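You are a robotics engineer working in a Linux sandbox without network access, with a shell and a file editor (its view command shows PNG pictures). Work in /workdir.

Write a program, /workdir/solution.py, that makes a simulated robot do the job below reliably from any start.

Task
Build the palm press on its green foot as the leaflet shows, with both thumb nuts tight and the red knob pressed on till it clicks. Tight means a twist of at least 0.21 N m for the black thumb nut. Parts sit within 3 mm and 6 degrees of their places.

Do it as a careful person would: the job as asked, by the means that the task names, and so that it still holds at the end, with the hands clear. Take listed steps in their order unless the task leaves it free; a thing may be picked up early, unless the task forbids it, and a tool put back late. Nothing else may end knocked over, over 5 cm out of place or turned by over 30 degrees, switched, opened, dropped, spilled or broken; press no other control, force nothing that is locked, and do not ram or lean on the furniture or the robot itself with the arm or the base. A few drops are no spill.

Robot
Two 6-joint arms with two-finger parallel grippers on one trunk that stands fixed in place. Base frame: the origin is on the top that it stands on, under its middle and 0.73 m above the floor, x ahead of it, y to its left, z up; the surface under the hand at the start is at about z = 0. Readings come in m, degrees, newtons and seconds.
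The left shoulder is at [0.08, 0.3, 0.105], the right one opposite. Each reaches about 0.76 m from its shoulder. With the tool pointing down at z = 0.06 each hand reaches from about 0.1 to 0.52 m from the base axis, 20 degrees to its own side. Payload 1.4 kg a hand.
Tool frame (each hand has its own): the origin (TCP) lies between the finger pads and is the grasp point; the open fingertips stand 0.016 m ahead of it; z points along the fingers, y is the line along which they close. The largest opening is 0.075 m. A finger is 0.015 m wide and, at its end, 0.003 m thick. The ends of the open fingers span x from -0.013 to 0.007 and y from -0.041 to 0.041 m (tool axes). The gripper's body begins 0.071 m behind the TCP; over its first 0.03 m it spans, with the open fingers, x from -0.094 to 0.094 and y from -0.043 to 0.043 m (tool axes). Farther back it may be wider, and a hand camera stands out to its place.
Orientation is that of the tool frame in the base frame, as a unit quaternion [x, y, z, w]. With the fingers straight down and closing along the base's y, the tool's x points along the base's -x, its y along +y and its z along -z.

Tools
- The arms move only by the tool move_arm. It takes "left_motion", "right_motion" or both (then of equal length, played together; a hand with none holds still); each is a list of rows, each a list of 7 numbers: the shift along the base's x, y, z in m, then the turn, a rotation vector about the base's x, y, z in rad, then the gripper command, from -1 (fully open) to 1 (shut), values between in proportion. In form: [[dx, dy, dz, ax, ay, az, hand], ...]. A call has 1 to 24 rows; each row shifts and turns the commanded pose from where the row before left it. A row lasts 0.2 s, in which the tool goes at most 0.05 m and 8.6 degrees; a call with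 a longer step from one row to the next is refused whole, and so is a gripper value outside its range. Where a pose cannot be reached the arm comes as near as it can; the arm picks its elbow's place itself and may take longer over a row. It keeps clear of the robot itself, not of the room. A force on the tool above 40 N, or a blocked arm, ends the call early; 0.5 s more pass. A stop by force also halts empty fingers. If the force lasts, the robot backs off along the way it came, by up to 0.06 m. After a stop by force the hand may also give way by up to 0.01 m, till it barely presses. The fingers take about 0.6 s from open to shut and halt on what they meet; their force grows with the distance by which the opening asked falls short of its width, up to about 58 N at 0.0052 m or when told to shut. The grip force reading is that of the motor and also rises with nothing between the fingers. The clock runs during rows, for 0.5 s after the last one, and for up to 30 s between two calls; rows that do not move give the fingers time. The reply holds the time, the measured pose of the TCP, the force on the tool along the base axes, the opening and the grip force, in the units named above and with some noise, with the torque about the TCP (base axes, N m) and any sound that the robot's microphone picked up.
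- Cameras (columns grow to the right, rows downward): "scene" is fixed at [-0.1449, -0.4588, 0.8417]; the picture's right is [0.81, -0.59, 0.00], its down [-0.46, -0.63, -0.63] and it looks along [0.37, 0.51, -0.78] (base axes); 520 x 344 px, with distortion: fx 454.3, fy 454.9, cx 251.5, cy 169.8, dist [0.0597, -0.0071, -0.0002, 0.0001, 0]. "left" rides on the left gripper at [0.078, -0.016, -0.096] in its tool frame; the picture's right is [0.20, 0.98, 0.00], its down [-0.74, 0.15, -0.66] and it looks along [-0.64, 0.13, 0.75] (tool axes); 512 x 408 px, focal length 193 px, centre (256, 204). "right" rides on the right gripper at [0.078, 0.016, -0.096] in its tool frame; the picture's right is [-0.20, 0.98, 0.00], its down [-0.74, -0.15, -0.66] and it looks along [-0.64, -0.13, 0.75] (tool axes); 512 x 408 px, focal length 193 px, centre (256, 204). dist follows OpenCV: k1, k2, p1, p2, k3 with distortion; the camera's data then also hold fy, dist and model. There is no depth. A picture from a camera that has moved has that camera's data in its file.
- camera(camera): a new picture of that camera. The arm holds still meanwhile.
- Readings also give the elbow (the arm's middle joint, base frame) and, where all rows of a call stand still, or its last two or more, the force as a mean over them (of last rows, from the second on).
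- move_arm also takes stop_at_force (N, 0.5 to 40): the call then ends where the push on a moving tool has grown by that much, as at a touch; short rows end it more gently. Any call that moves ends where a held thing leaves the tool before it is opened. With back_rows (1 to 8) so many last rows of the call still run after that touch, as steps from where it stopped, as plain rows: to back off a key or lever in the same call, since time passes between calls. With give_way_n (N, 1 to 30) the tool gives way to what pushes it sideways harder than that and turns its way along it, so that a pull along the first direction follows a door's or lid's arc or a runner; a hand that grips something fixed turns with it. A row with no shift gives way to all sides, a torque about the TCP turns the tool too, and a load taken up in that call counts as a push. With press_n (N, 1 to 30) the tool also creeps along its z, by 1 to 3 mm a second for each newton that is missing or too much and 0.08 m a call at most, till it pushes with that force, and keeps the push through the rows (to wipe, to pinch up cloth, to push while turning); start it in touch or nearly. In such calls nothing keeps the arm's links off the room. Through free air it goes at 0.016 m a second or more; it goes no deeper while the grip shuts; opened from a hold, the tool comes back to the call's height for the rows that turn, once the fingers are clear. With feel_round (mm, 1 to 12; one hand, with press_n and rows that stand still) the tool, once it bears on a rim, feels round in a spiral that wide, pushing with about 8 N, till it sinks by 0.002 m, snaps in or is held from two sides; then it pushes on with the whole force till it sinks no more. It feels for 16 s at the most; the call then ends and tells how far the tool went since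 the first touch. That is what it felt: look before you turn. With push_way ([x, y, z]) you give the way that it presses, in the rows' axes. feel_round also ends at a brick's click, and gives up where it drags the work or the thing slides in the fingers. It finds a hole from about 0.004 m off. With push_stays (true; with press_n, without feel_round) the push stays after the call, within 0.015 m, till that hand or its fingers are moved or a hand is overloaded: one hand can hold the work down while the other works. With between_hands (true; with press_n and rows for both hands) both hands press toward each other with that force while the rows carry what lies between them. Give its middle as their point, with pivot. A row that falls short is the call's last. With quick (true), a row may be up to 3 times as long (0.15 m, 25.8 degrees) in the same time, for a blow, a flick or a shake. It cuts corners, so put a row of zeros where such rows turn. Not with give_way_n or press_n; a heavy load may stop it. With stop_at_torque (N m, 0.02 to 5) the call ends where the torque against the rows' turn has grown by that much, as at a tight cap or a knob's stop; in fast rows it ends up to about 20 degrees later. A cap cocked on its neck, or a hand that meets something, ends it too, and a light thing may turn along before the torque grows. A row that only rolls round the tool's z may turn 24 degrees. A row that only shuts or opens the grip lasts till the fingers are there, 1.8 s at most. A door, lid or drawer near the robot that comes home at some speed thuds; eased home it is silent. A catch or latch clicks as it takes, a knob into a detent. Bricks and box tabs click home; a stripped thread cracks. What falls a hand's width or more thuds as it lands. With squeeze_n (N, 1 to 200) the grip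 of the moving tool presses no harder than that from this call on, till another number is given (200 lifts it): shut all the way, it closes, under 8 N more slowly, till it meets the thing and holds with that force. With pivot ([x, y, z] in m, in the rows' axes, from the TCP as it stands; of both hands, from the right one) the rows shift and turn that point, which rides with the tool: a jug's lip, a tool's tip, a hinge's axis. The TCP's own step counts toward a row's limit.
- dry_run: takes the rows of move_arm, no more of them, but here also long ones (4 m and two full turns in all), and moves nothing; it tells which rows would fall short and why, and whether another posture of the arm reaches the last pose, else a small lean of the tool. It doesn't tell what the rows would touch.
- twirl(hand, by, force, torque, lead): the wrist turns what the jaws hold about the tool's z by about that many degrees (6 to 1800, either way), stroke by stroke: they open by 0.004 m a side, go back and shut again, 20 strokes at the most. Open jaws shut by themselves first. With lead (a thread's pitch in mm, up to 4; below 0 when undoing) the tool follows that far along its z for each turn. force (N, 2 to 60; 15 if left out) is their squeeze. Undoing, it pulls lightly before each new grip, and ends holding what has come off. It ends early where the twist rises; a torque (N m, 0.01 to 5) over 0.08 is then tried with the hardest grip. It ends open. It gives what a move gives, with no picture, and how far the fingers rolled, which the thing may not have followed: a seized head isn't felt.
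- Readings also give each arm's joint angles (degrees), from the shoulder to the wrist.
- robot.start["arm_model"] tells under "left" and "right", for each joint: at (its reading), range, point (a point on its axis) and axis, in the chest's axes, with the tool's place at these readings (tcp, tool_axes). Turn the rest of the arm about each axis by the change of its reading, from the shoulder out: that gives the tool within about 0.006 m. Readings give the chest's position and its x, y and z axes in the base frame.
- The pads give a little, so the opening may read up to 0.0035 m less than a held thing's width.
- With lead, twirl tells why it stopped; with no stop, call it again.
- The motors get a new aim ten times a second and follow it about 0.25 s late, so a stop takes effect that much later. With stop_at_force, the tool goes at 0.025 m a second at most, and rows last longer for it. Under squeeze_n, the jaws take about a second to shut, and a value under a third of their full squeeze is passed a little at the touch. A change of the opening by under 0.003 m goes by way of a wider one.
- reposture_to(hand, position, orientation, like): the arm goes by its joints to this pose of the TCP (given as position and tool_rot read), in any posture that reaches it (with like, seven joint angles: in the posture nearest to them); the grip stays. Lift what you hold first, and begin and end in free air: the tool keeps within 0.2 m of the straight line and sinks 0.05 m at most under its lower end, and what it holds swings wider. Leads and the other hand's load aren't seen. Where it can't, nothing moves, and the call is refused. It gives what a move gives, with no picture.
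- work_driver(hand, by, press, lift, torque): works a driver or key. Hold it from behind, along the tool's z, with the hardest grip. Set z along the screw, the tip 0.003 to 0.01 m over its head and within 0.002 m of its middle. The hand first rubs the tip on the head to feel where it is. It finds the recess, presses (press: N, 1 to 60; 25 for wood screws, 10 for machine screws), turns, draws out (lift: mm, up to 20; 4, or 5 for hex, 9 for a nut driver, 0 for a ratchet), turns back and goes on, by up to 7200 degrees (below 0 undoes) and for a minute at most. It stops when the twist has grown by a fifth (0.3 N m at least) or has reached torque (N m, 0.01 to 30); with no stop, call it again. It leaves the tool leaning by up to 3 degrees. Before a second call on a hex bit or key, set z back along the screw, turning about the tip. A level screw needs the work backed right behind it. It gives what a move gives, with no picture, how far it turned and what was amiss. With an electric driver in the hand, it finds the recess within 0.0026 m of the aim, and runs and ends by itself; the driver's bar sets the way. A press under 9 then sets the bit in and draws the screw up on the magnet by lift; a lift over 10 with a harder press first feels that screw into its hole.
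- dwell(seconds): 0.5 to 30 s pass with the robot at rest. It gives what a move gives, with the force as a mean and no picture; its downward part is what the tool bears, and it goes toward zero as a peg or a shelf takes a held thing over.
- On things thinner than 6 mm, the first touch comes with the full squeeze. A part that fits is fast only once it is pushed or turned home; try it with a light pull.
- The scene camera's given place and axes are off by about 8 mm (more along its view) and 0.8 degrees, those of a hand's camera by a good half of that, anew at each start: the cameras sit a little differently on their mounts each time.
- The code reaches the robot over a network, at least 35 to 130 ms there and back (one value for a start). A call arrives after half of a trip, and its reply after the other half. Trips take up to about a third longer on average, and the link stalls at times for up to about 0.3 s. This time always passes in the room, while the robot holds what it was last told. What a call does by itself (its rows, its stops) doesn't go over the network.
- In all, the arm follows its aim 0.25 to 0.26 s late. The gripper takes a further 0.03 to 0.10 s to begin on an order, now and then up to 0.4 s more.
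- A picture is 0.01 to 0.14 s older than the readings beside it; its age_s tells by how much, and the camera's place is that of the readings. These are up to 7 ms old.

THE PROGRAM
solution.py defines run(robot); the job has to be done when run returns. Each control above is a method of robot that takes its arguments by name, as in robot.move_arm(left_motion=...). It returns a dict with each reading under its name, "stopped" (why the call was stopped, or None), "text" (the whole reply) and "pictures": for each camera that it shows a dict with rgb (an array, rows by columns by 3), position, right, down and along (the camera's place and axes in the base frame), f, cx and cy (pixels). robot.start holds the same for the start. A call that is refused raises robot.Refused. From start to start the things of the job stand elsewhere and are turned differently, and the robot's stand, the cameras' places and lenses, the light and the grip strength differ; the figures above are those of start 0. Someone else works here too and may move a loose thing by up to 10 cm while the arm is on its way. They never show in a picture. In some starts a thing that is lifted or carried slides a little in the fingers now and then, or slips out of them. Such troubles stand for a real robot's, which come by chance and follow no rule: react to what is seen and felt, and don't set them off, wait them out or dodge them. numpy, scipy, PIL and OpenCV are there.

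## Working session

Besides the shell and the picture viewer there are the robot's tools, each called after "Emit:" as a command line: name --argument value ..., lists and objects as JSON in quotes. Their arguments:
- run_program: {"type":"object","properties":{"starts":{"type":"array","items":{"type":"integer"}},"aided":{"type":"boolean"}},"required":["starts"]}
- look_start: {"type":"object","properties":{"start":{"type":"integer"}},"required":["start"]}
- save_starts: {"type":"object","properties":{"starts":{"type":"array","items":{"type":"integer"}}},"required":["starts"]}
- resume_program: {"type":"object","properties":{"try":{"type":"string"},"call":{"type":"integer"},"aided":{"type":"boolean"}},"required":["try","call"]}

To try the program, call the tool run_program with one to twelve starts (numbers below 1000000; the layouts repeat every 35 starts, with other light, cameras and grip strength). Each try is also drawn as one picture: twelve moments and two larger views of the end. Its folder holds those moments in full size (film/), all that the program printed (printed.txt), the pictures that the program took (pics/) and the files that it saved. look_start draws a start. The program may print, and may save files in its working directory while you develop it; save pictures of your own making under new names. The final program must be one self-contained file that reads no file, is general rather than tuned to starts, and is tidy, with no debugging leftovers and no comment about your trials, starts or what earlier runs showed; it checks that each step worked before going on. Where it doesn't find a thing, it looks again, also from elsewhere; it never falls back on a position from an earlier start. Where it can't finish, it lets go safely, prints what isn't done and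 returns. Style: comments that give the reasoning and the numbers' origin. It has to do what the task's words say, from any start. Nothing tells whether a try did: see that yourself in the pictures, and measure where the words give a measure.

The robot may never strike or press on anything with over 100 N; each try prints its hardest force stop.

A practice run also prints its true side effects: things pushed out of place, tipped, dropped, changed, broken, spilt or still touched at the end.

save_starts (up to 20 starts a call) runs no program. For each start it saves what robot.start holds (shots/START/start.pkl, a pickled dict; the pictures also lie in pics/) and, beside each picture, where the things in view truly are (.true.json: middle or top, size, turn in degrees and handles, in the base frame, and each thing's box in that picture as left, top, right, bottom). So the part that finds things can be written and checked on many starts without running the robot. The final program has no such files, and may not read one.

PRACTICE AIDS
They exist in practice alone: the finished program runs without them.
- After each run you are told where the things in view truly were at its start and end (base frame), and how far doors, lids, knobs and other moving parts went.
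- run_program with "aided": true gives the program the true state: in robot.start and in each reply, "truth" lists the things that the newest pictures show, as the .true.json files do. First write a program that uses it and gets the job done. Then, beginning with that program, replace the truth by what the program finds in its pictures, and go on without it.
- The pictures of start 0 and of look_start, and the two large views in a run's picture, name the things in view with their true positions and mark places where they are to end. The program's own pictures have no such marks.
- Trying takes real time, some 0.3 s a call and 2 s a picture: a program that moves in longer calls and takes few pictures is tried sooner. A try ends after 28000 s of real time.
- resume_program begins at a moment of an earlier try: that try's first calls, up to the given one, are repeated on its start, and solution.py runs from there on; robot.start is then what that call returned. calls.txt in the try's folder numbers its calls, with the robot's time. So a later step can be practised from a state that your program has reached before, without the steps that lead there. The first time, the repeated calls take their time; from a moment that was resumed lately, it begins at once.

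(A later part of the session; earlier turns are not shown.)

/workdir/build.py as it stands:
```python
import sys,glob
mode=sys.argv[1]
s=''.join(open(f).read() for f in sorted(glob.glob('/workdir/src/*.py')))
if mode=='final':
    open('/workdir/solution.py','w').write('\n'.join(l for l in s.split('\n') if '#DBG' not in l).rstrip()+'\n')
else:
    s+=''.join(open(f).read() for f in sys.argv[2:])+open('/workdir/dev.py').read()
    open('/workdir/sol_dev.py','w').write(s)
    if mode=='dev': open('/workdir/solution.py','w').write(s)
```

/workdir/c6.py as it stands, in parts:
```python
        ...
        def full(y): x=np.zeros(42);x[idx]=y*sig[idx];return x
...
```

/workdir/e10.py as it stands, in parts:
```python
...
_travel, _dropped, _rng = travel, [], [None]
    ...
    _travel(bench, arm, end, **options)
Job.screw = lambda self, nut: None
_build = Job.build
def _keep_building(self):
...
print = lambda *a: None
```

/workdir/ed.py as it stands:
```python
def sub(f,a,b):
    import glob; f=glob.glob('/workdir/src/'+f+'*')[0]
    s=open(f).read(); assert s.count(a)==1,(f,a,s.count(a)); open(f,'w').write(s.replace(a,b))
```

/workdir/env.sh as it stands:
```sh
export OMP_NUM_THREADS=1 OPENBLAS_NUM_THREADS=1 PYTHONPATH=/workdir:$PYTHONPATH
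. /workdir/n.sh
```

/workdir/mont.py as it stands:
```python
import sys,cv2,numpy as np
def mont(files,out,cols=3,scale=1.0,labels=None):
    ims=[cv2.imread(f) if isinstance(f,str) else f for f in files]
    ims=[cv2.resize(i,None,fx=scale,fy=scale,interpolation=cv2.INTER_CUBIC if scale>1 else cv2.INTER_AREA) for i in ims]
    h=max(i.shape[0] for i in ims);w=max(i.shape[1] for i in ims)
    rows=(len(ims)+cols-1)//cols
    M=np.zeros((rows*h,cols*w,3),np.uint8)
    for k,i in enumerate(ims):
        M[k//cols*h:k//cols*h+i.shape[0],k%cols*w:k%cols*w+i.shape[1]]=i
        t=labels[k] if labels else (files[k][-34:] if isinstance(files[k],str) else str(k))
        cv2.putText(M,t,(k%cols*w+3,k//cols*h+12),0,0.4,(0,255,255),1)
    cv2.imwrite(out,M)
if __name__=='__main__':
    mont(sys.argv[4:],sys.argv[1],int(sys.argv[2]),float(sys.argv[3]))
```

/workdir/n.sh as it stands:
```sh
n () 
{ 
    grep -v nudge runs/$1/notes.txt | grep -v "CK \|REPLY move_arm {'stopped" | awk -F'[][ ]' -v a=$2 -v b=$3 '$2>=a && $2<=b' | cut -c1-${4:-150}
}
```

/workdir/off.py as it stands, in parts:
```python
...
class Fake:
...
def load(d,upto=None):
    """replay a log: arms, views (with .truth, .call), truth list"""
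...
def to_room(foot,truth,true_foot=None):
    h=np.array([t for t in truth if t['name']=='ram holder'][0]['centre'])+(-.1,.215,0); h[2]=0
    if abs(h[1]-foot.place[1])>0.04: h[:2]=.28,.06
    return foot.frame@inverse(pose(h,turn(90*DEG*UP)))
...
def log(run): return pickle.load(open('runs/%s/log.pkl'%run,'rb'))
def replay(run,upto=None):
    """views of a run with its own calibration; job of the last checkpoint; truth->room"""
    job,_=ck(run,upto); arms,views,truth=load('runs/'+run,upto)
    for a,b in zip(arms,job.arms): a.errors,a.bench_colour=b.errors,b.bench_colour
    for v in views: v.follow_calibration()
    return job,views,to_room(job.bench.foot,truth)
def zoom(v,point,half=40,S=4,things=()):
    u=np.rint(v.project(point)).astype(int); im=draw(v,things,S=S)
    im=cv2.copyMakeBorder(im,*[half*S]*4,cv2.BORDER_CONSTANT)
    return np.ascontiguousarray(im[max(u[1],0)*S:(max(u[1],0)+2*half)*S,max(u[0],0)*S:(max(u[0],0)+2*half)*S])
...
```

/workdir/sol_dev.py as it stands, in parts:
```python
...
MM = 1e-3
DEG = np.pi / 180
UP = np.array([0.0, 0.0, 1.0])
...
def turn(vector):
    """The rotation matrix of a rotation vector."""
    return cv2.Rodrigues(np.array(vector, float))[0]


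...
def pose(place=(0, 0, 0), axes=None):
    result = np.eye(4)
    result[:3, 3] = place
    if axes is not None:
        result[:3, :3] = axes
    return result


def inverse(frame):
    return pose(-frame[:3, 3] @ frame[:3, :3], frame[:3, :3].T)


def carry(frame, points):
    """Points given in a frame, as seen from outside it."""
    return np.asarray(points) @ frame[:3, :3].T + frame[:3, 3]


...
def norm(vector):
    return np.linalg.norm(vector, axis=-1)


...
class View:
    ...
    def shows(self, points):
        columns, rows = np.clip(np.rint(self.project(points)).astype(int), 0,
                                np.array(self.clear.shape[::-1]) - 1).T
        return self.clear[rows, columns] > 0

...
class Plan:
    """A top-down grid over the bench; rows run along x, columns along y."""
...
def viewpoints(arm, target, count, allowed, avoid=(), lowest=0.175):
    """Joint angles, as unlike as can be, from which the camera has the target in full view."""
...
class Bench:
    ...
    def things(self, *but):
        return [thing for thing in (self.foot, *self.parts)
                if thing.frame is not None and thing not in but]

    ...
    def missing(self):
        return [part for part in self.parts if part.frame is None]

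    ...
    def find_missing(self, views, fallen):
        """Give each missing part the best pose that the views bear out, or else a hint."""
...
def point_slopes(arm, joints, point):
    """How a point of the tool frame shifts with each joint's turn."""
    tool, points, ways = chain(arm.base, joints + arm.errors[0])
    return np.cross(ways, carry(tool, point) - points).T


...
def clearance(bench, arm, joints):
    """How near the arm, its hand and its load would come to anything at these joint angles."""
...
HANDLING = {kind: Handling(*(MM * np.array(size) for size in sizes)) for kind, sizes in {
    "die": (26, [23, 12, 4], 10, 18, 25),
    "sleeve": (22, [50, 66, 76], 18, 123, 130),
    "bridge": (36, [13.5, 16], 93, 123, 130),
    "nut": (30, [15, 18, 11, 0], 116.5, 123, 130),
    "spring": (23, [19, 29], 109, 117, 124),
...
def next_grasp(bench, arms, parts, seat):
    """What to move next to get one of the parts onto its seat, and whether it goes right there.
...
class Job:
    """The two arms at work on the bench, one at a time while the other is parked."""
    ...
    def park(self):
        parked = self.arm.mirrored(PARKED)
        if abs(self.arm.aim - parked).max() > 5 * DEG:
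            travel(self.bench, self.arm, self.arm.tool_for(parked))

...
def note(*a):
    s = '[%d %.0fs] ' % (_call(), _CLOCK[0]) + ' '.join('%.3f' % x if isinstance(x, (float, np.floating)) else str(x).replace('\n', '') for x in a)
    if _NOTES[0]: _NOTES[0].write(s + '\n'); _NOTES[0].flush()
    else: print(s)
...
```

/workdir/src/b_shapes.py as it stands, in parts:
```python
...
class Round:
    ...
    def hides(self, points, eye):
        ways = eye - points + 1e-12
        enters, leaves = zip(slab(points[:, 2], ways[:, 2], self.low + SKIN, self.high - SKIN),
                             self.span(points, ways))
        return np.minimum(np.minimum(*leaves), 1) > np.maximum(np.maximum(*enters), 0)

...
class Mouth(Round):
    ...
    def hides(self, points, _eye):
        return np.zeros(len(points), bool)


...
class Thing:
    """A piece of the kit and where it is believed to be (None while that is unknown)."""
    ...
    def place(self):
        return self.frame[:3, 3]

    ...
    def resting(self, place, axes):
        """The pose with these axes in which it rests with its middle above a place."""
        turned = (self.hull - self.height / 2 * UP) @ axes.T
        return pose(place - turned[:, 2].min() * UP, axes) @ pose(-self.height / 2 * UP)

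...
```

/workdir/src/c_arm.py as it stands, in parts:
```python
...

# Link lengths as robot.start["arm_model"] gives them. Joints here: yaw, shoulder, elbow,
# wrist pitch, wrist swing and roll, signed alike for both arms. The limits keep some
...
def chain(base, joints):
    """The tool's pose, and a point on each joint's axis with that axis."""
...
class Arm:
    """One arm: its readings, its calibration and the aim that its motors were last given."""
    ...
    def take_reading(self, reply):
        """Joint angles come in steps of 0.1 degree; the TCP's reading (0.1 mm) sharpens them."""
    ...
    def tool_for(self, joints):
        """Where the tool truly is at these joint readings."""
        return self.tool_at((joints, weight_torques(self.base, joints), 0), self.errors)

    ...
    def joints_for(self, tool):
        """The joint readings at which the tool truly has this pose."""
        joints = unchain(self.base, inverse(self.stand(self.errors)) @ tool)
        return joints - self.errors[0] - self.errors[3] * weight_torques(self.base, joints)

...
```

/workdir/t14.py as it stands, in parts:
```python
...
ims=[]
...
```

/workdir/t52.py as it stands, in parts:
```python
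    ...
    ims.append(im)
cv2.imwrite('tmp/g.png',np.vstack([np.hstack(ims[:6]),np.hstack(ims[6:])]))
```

View /workdir/runs/034_start88/film.png

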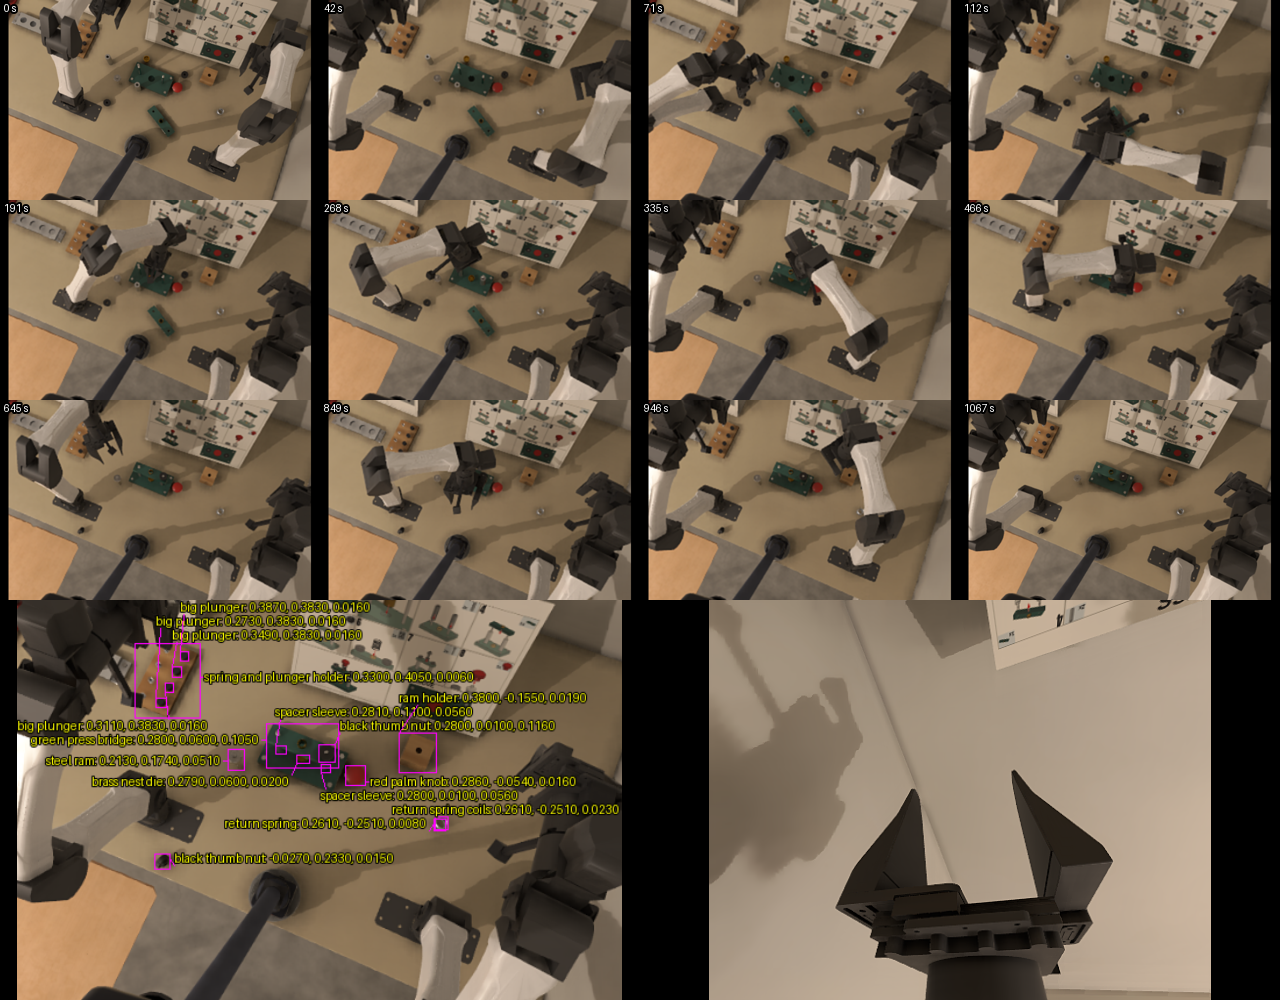

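```bash
cd /workdir && . ./env.sh && cat > t56.py <<'EOF'
from off import *
job,views,T=replay('034_start88'); b=job.bench
p=carry(T,np.array([-.027,.233,.015])); print(p, log('034_start88')[0][2]['arm_model']['left']['joints'][0] if 'joints' in log('034_start88')[0][2]['arm_model']['left'] else list(log('034_start88')[0][2]['arm_model']['left'].items())[0])
vs=[v for v in views if v.call>360 and v.shows(p[None])[0]]
vs.sort(key=lambda v:norm(v.eye-p)); print([(v.call,round(norm(v.eye-p),2)) for v in vs])
cv2.imwrite('tmp/g.png',np.hstack([zoom(v,p,30,4) for v in vs[:5]]))
nut=b.missing()[0]; seat=b.foot.frame@pose([.05,0,.1165]); sol_dev.note=lambda *a:None
for a in job.arms: a.barred.clear()
for h in range(0,180,30):
    nut.frame=nut.resting(p*(1,1,0),turn(h*DEG*UP)@turn([90*DEG,0,0]))
    try: g,d=next_grasp(b,job.arms,[nut],seat); print(h,g.merit,g.arm.name,d,(g.arm.joints_for(g.lift@inverse(g.hold.in_hand))/DEG).round())
    except Hopeless as e: print(h,e)
EOF
python3 t56.py 2>&1 | tail -12 | cut -c1-400
```

```text
IndexError: list index out of range
```

View /workdir/tmp/g.png

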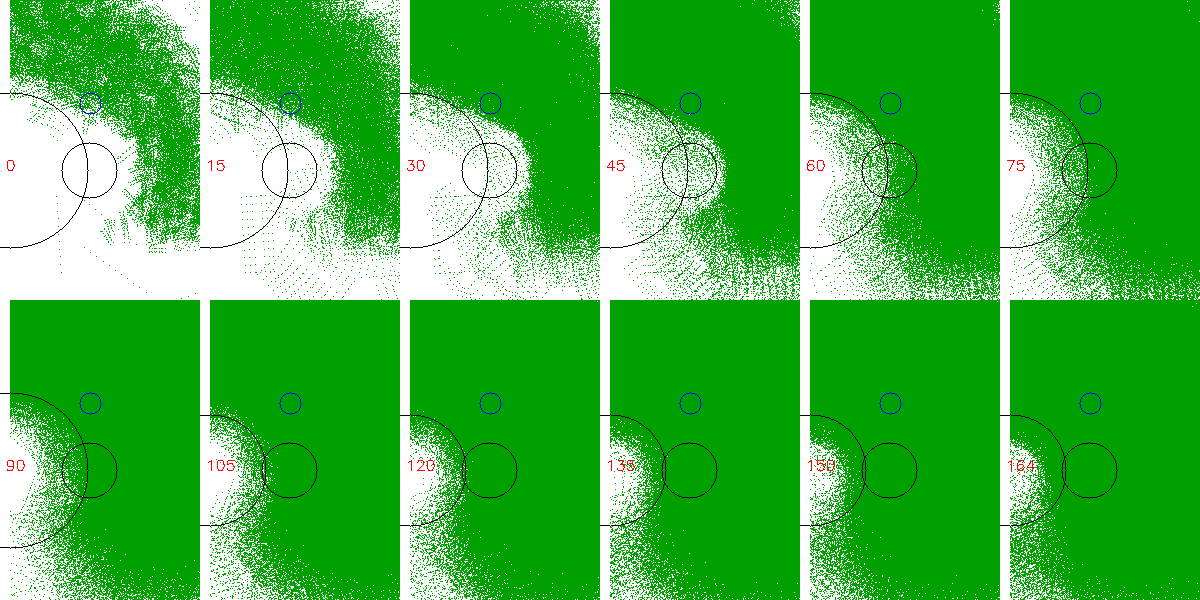

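```bash
cd /workdir && . ./env.sh && python3 - <<'EOF'
s=open('off.py').read()
s=s.replace("    h=np.array([t for t in truth","    if not truth: return foot.frame@inverse(pose([round((foot.place[0]-.03)/.05)*.05+.03,round((foot.place[1]-.01)/.05)*.05+.01,0],turn(90*DEG*UP)))\n    h=np.array([t for t in truth")
open('off.py','w').write(s)
EOF
python3 t56.py 2>&1 | tail -12 | cut -c1-400
```

```text
[-0.032  0.233  0.015] ('at', [0.58, 25.1, 0.0, 76.43, 79.03, 89.22, 0.88])
[(376, np.float64(0.23)), (450, np.float64(0.34)), (416, np.float64(0.34)), (491, np.float64(0.35)), (382, np.float64(0.38)), (587, np.float64(0.7))]
0 0.6337201086572622 left True [-115.   12.  132.   68.  -14.   21.]
30 no hand can get at the nut
60 no hand can get at the nut
90 no hand can get at the nut
120 0.2389883997957867 right False [111.  61.  46.  69. -34. 102.]
150 0.4694011435636615 left False [-132.   13.  130.   70.   -6.   11.]
```

View /workdir/tmp/g.png

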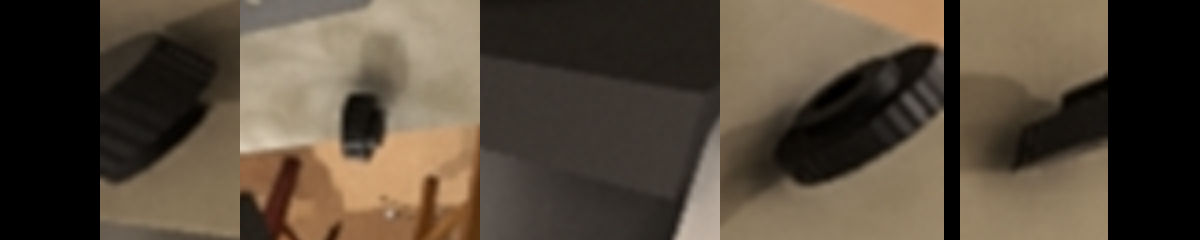

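```bash
cd /workdir && . ./env.sh && cat > /tmp/p4.py <<'EOF'
from ed import sub
sub('f_','Plan((-0.03, self.foot.place[1] - 0.5), (0.6,','Plan((-0.06, self.foot.place[1] - 0.55), (0.6,')
sub('i_','''for x in (0.1, 0.27, 0.44)
                    for y in (-0.36, -0.14, 0.08, 0.3)]''','''for x in (0, 0.14, 0.29, 0.44)
                    for y in (-0.45, -0.26, -0.07, 0.12, 0.3)]''')
sub('i_','''            tool = arm.tool_for(joints)
            eye = (tool @ arm.given_mount)[:3, 3]
''','''            tool = arm.tool_for(joints)
            eye = (tool @ arm.given_mount)[:3, 3]
''')
EOF
python3 /tmp/p4.py; python3 build.py x; cat > t56.py <<'EOF'
from off import *
job,views,T=replay('034_start88'); b=job.bench; b.fixed=[Thing("robot",pose()),Thing("ledges",pose())]
b.missing()[0].hints=[]
t0=time.time(); b.find_missing([v for v in views if v.call>360],True); print(time.time()-t0)
for y in (-0.45, -0.26, -0.07, 0.12, 0.3):
  spot=np.array([0,b.foot.place[1]+y,.02])
  def allowed(arm, joints):
            tool = arm.tool_for(joints)
            eye = (tool @ arm.given_mount)[:3, 3]
            past = spot + 0.03 * (eye - spot) / norm(eye - spot)
            return (tool[0, 3] > 0.08 and not any(thing.hides(past[None], eye)[0] for thing in b.things()) and clearance(b, arm, joints) > 0.025)
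  for a in job.arms: print(y,a.name,[(a.tool_for(j)@a.given_mount)[:3,3].round(2) for j in viewpoints(a,spot,3,allowed,lowest=.14)])
EOF
python3 t56.py 2>&1 | tail -14 | cut -c1-200
```

```text
[-1 0s] sighted nut [-0.035  0.234  0.015] 0.000 0.230 0.398
10.553864479064941
-0.45 left [array([ 0.11, -0.08,  0.29]), array([ 0.09, -0.14,  0.24]), array([ 0.09, -0.14,  0.24])]
-0.45 right []
-0.26 left [array([ 0.2 , -0.08,  0.21]), array([0.02, 0.08, 0.27]), array([ 0.05, -0.14,  0.26])]
-0.26 right [array([ 0.06, -0.17,  0.25]), array([ 0.08, -0.27,  0.23]), array([ 0.12, -0.25,  0.21])]
-0.07 left [array([0.2 , 0.1 , 0.21]), array([0.19, 0.03, 0.2 ]), array([0.04, 0.09, 0.26])]
-0.07 right [array([0.08, 0.  , 0.3 ]), array([ 0.06, -0.17,  0.24]), array([ 0.2 , -0.1 ,  0.21])]
0.12 left [array([0.19, 0.17, 0.2 ]), array([0.12, 0.25, 0.21]), array([0.06, 0.17, 0.25])]
0.12 right [array([0.07, 0.12, 0.24]), array([0.05, 0.14, 0.26]), array([0.2 , 0.07, 0.21])]
0.3 left [array([0.13, 0.33, 0.21]), array([0.13, 0.33, 0.21])]
0.3 right [array([0.06, 0.16, 0.29]), array([0.09, 0.12, 0.24]), array([0.11, 0.07, 0.29])]
```

```bash
cd /workdir && . ./env.sh && cat > t57.py <<'EOF'
from off import *
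import re
out=[]
for d in sorted(glob.glob('runs/03[24]_*')+glob.glob('runs/03[6-9]_*')+glob.glob('runs/04*')):
    L=log(d[5:]); R=Fake(L[0][2]); arms={n:Arm(R,n) for n in ('left','right')}
    for l in open(d+'/notes.txt'):
        m=re.match(r'\[(\d+) \d+s\] hover \[([^\]]*)\]',l)
        if m: call=int(m[1]); off=np.array(m[2].split(),float)
        m=re.match(r'\[(\d+) \d+s\] tap (\w+) (\d) (\S+)',l)
        if m and int(m[1])<len(L):
            n,k,r=L[call]; a=arms['left' if 'left_motion' in L[int(m[1])][1] else 'right']; a.take_reading(r)
            T=chain(a.base,a.joints)[0]; kind=m[2]; z=HANDLING[kind]
            tip=carry(inverse(T),T[:3,3]-(z.heights[0]+.006)*UP); s=point_slopes(a,a.joints,tip)[:,1]
            at=off-(off[2]-(z.entry-z.home)/MM)*s/s[2]
            e=((T@a.given_mount)[:3,3]-T[:3,3])*(1,1,0); e/=norm(e)
            if m[3]=='0': out.append((d[5:],kind,a.name,[]))
            out[-1][3].append((at@e,at@np.cross(UP,e),float(m[4])>(5 if kind=='knob' else 3),float(m[4])))
pickle.dump(out,open('tmp/taps.pkl','wb'))
EOF
python3 t57.py 2>&1 | tail -3; cat > t58.py <<'EOF'
from off import *
out=pickle.load(open('tmp/taps.pkl','rb')); ims=[]
for kind in ('die','nut','spring','knob'):
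  col=[]
  for first in (1,0):
    im=np.full((300,300,3),255,np.uint8)
    for r in (1,2): cv2.circle(im,(150,150),60*r,(200,200,200))
    O=[o for o in out if o[1]==kind]
    for o in O:
        for x,y,ok,s in (o[3][:1] if first else o[3][1:]): cv2.circle(im,(int(150+60*x),int(150-60*y)),4,(0,160,0) if ok else (0,0,255),-1 if ok else 1)
    cv2.putText(im,kind,(5,20),0,.6,(0,0,0)); col.append(im)
  ims.append(np.vstack(col)); print(kind,np.bincount([len(o[3])+(not o[3][-1][2]) for o in O]))
cv2.imwrite('tmp/g.png',np.hstack(ims))
EOF
python3 t58.py
```

```text
die [ 0 11  7  3  0  0  1  0  0  1  1]
nut [ 0 29  8  2  2  1  1  1  0  0  6]
spring [ 0 19  2  0  1]
knob [0 8 2 4 2 0 2 0 0 1 1]
```

View /workdir/tmp/g.png

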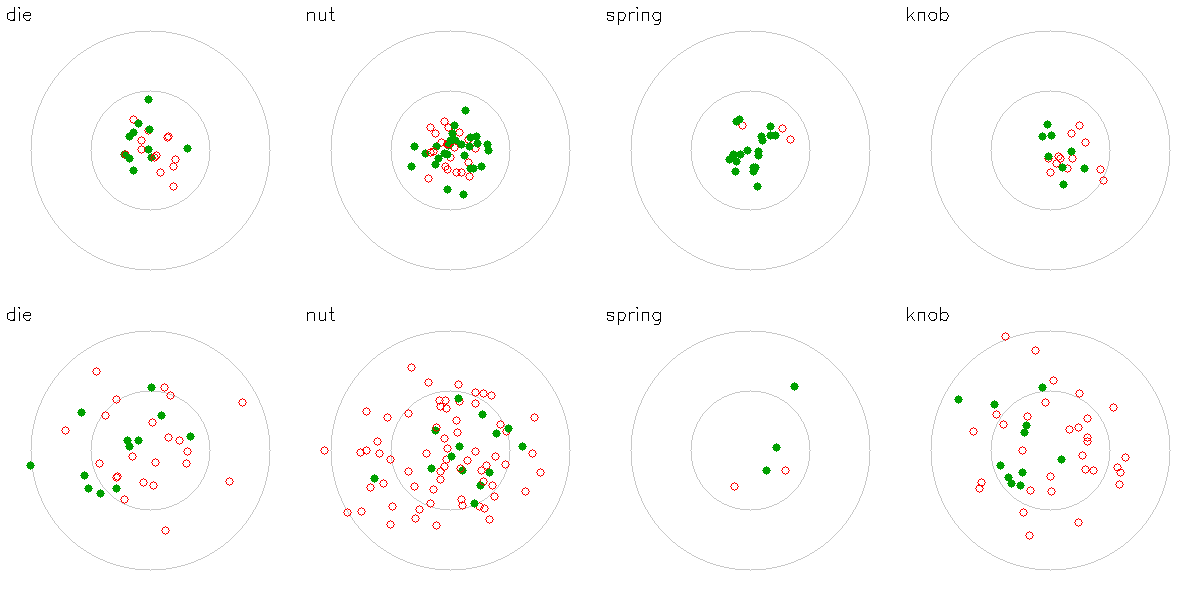

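```bash
cd /workdir && . ./env.sh && cat > /tmp/p5.py <<'EOF'
from ed import sub
sub('i_','''            hover = pose(depth * UP + aside''','''            if part.kind in ("die", "knob"):  # the camera puts their rounded rims a little too far
                aside -= 0.6 * MM * arm.tool[:3, 0]
            hover = pose(depth * UP + aside''')
EOF
python3 /tmp/p5.py; python3 - <<'EOF'
s=open('e10.py').read()
s=s.replace("Job.screw = lambda self, nut: None\n",'''_screw, _nuts, _do = Job.screw, [], []
def _maybe_screw(self, nut):
    if not _do: _do.append(_rng[0].random() < 0.25)
    if _do[0]:
        _screw(self, nut); _nuts.append(nut)
        if len(_nuts) == 2:
            for each in _nuts:
                yaws = lambda: [(t['centre'], t.get('turn'), t.get('yaw_deg'), t.get('yaw')) for t in self.arm.robot.camera(camera='scene')['truth'] if 'nut' in t['name']]
                self.park(); note('RECHECK before', yaws()); _screw(self, each); self.park(); note('RECHECK after', yaws())
Job.screw = _maybe_screw
_search = Job.search
def _capped(self):
    if _CLOCK[0] > 2600: raise SystemExit
    _search(self)
Job.search = _capped
''')
open('e13.py','w').write(s)
EOF
python3 - <<'EOF'
import pickle
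L=pickle.load(open('runs/032_start72/log.pkl','rb')); print(L[0][2]['truth'][0])
EOF
python3 build.py dev e13.py
```

```text
{'name': 'brass nest die', 'centre': [0.446, 0.204, 0.01], 'size': [0.026, 0.026, 0.02], 'yaw': 62.0, 'tilt': 0, 'foot_top_z': [0.0, 0.02]}
```

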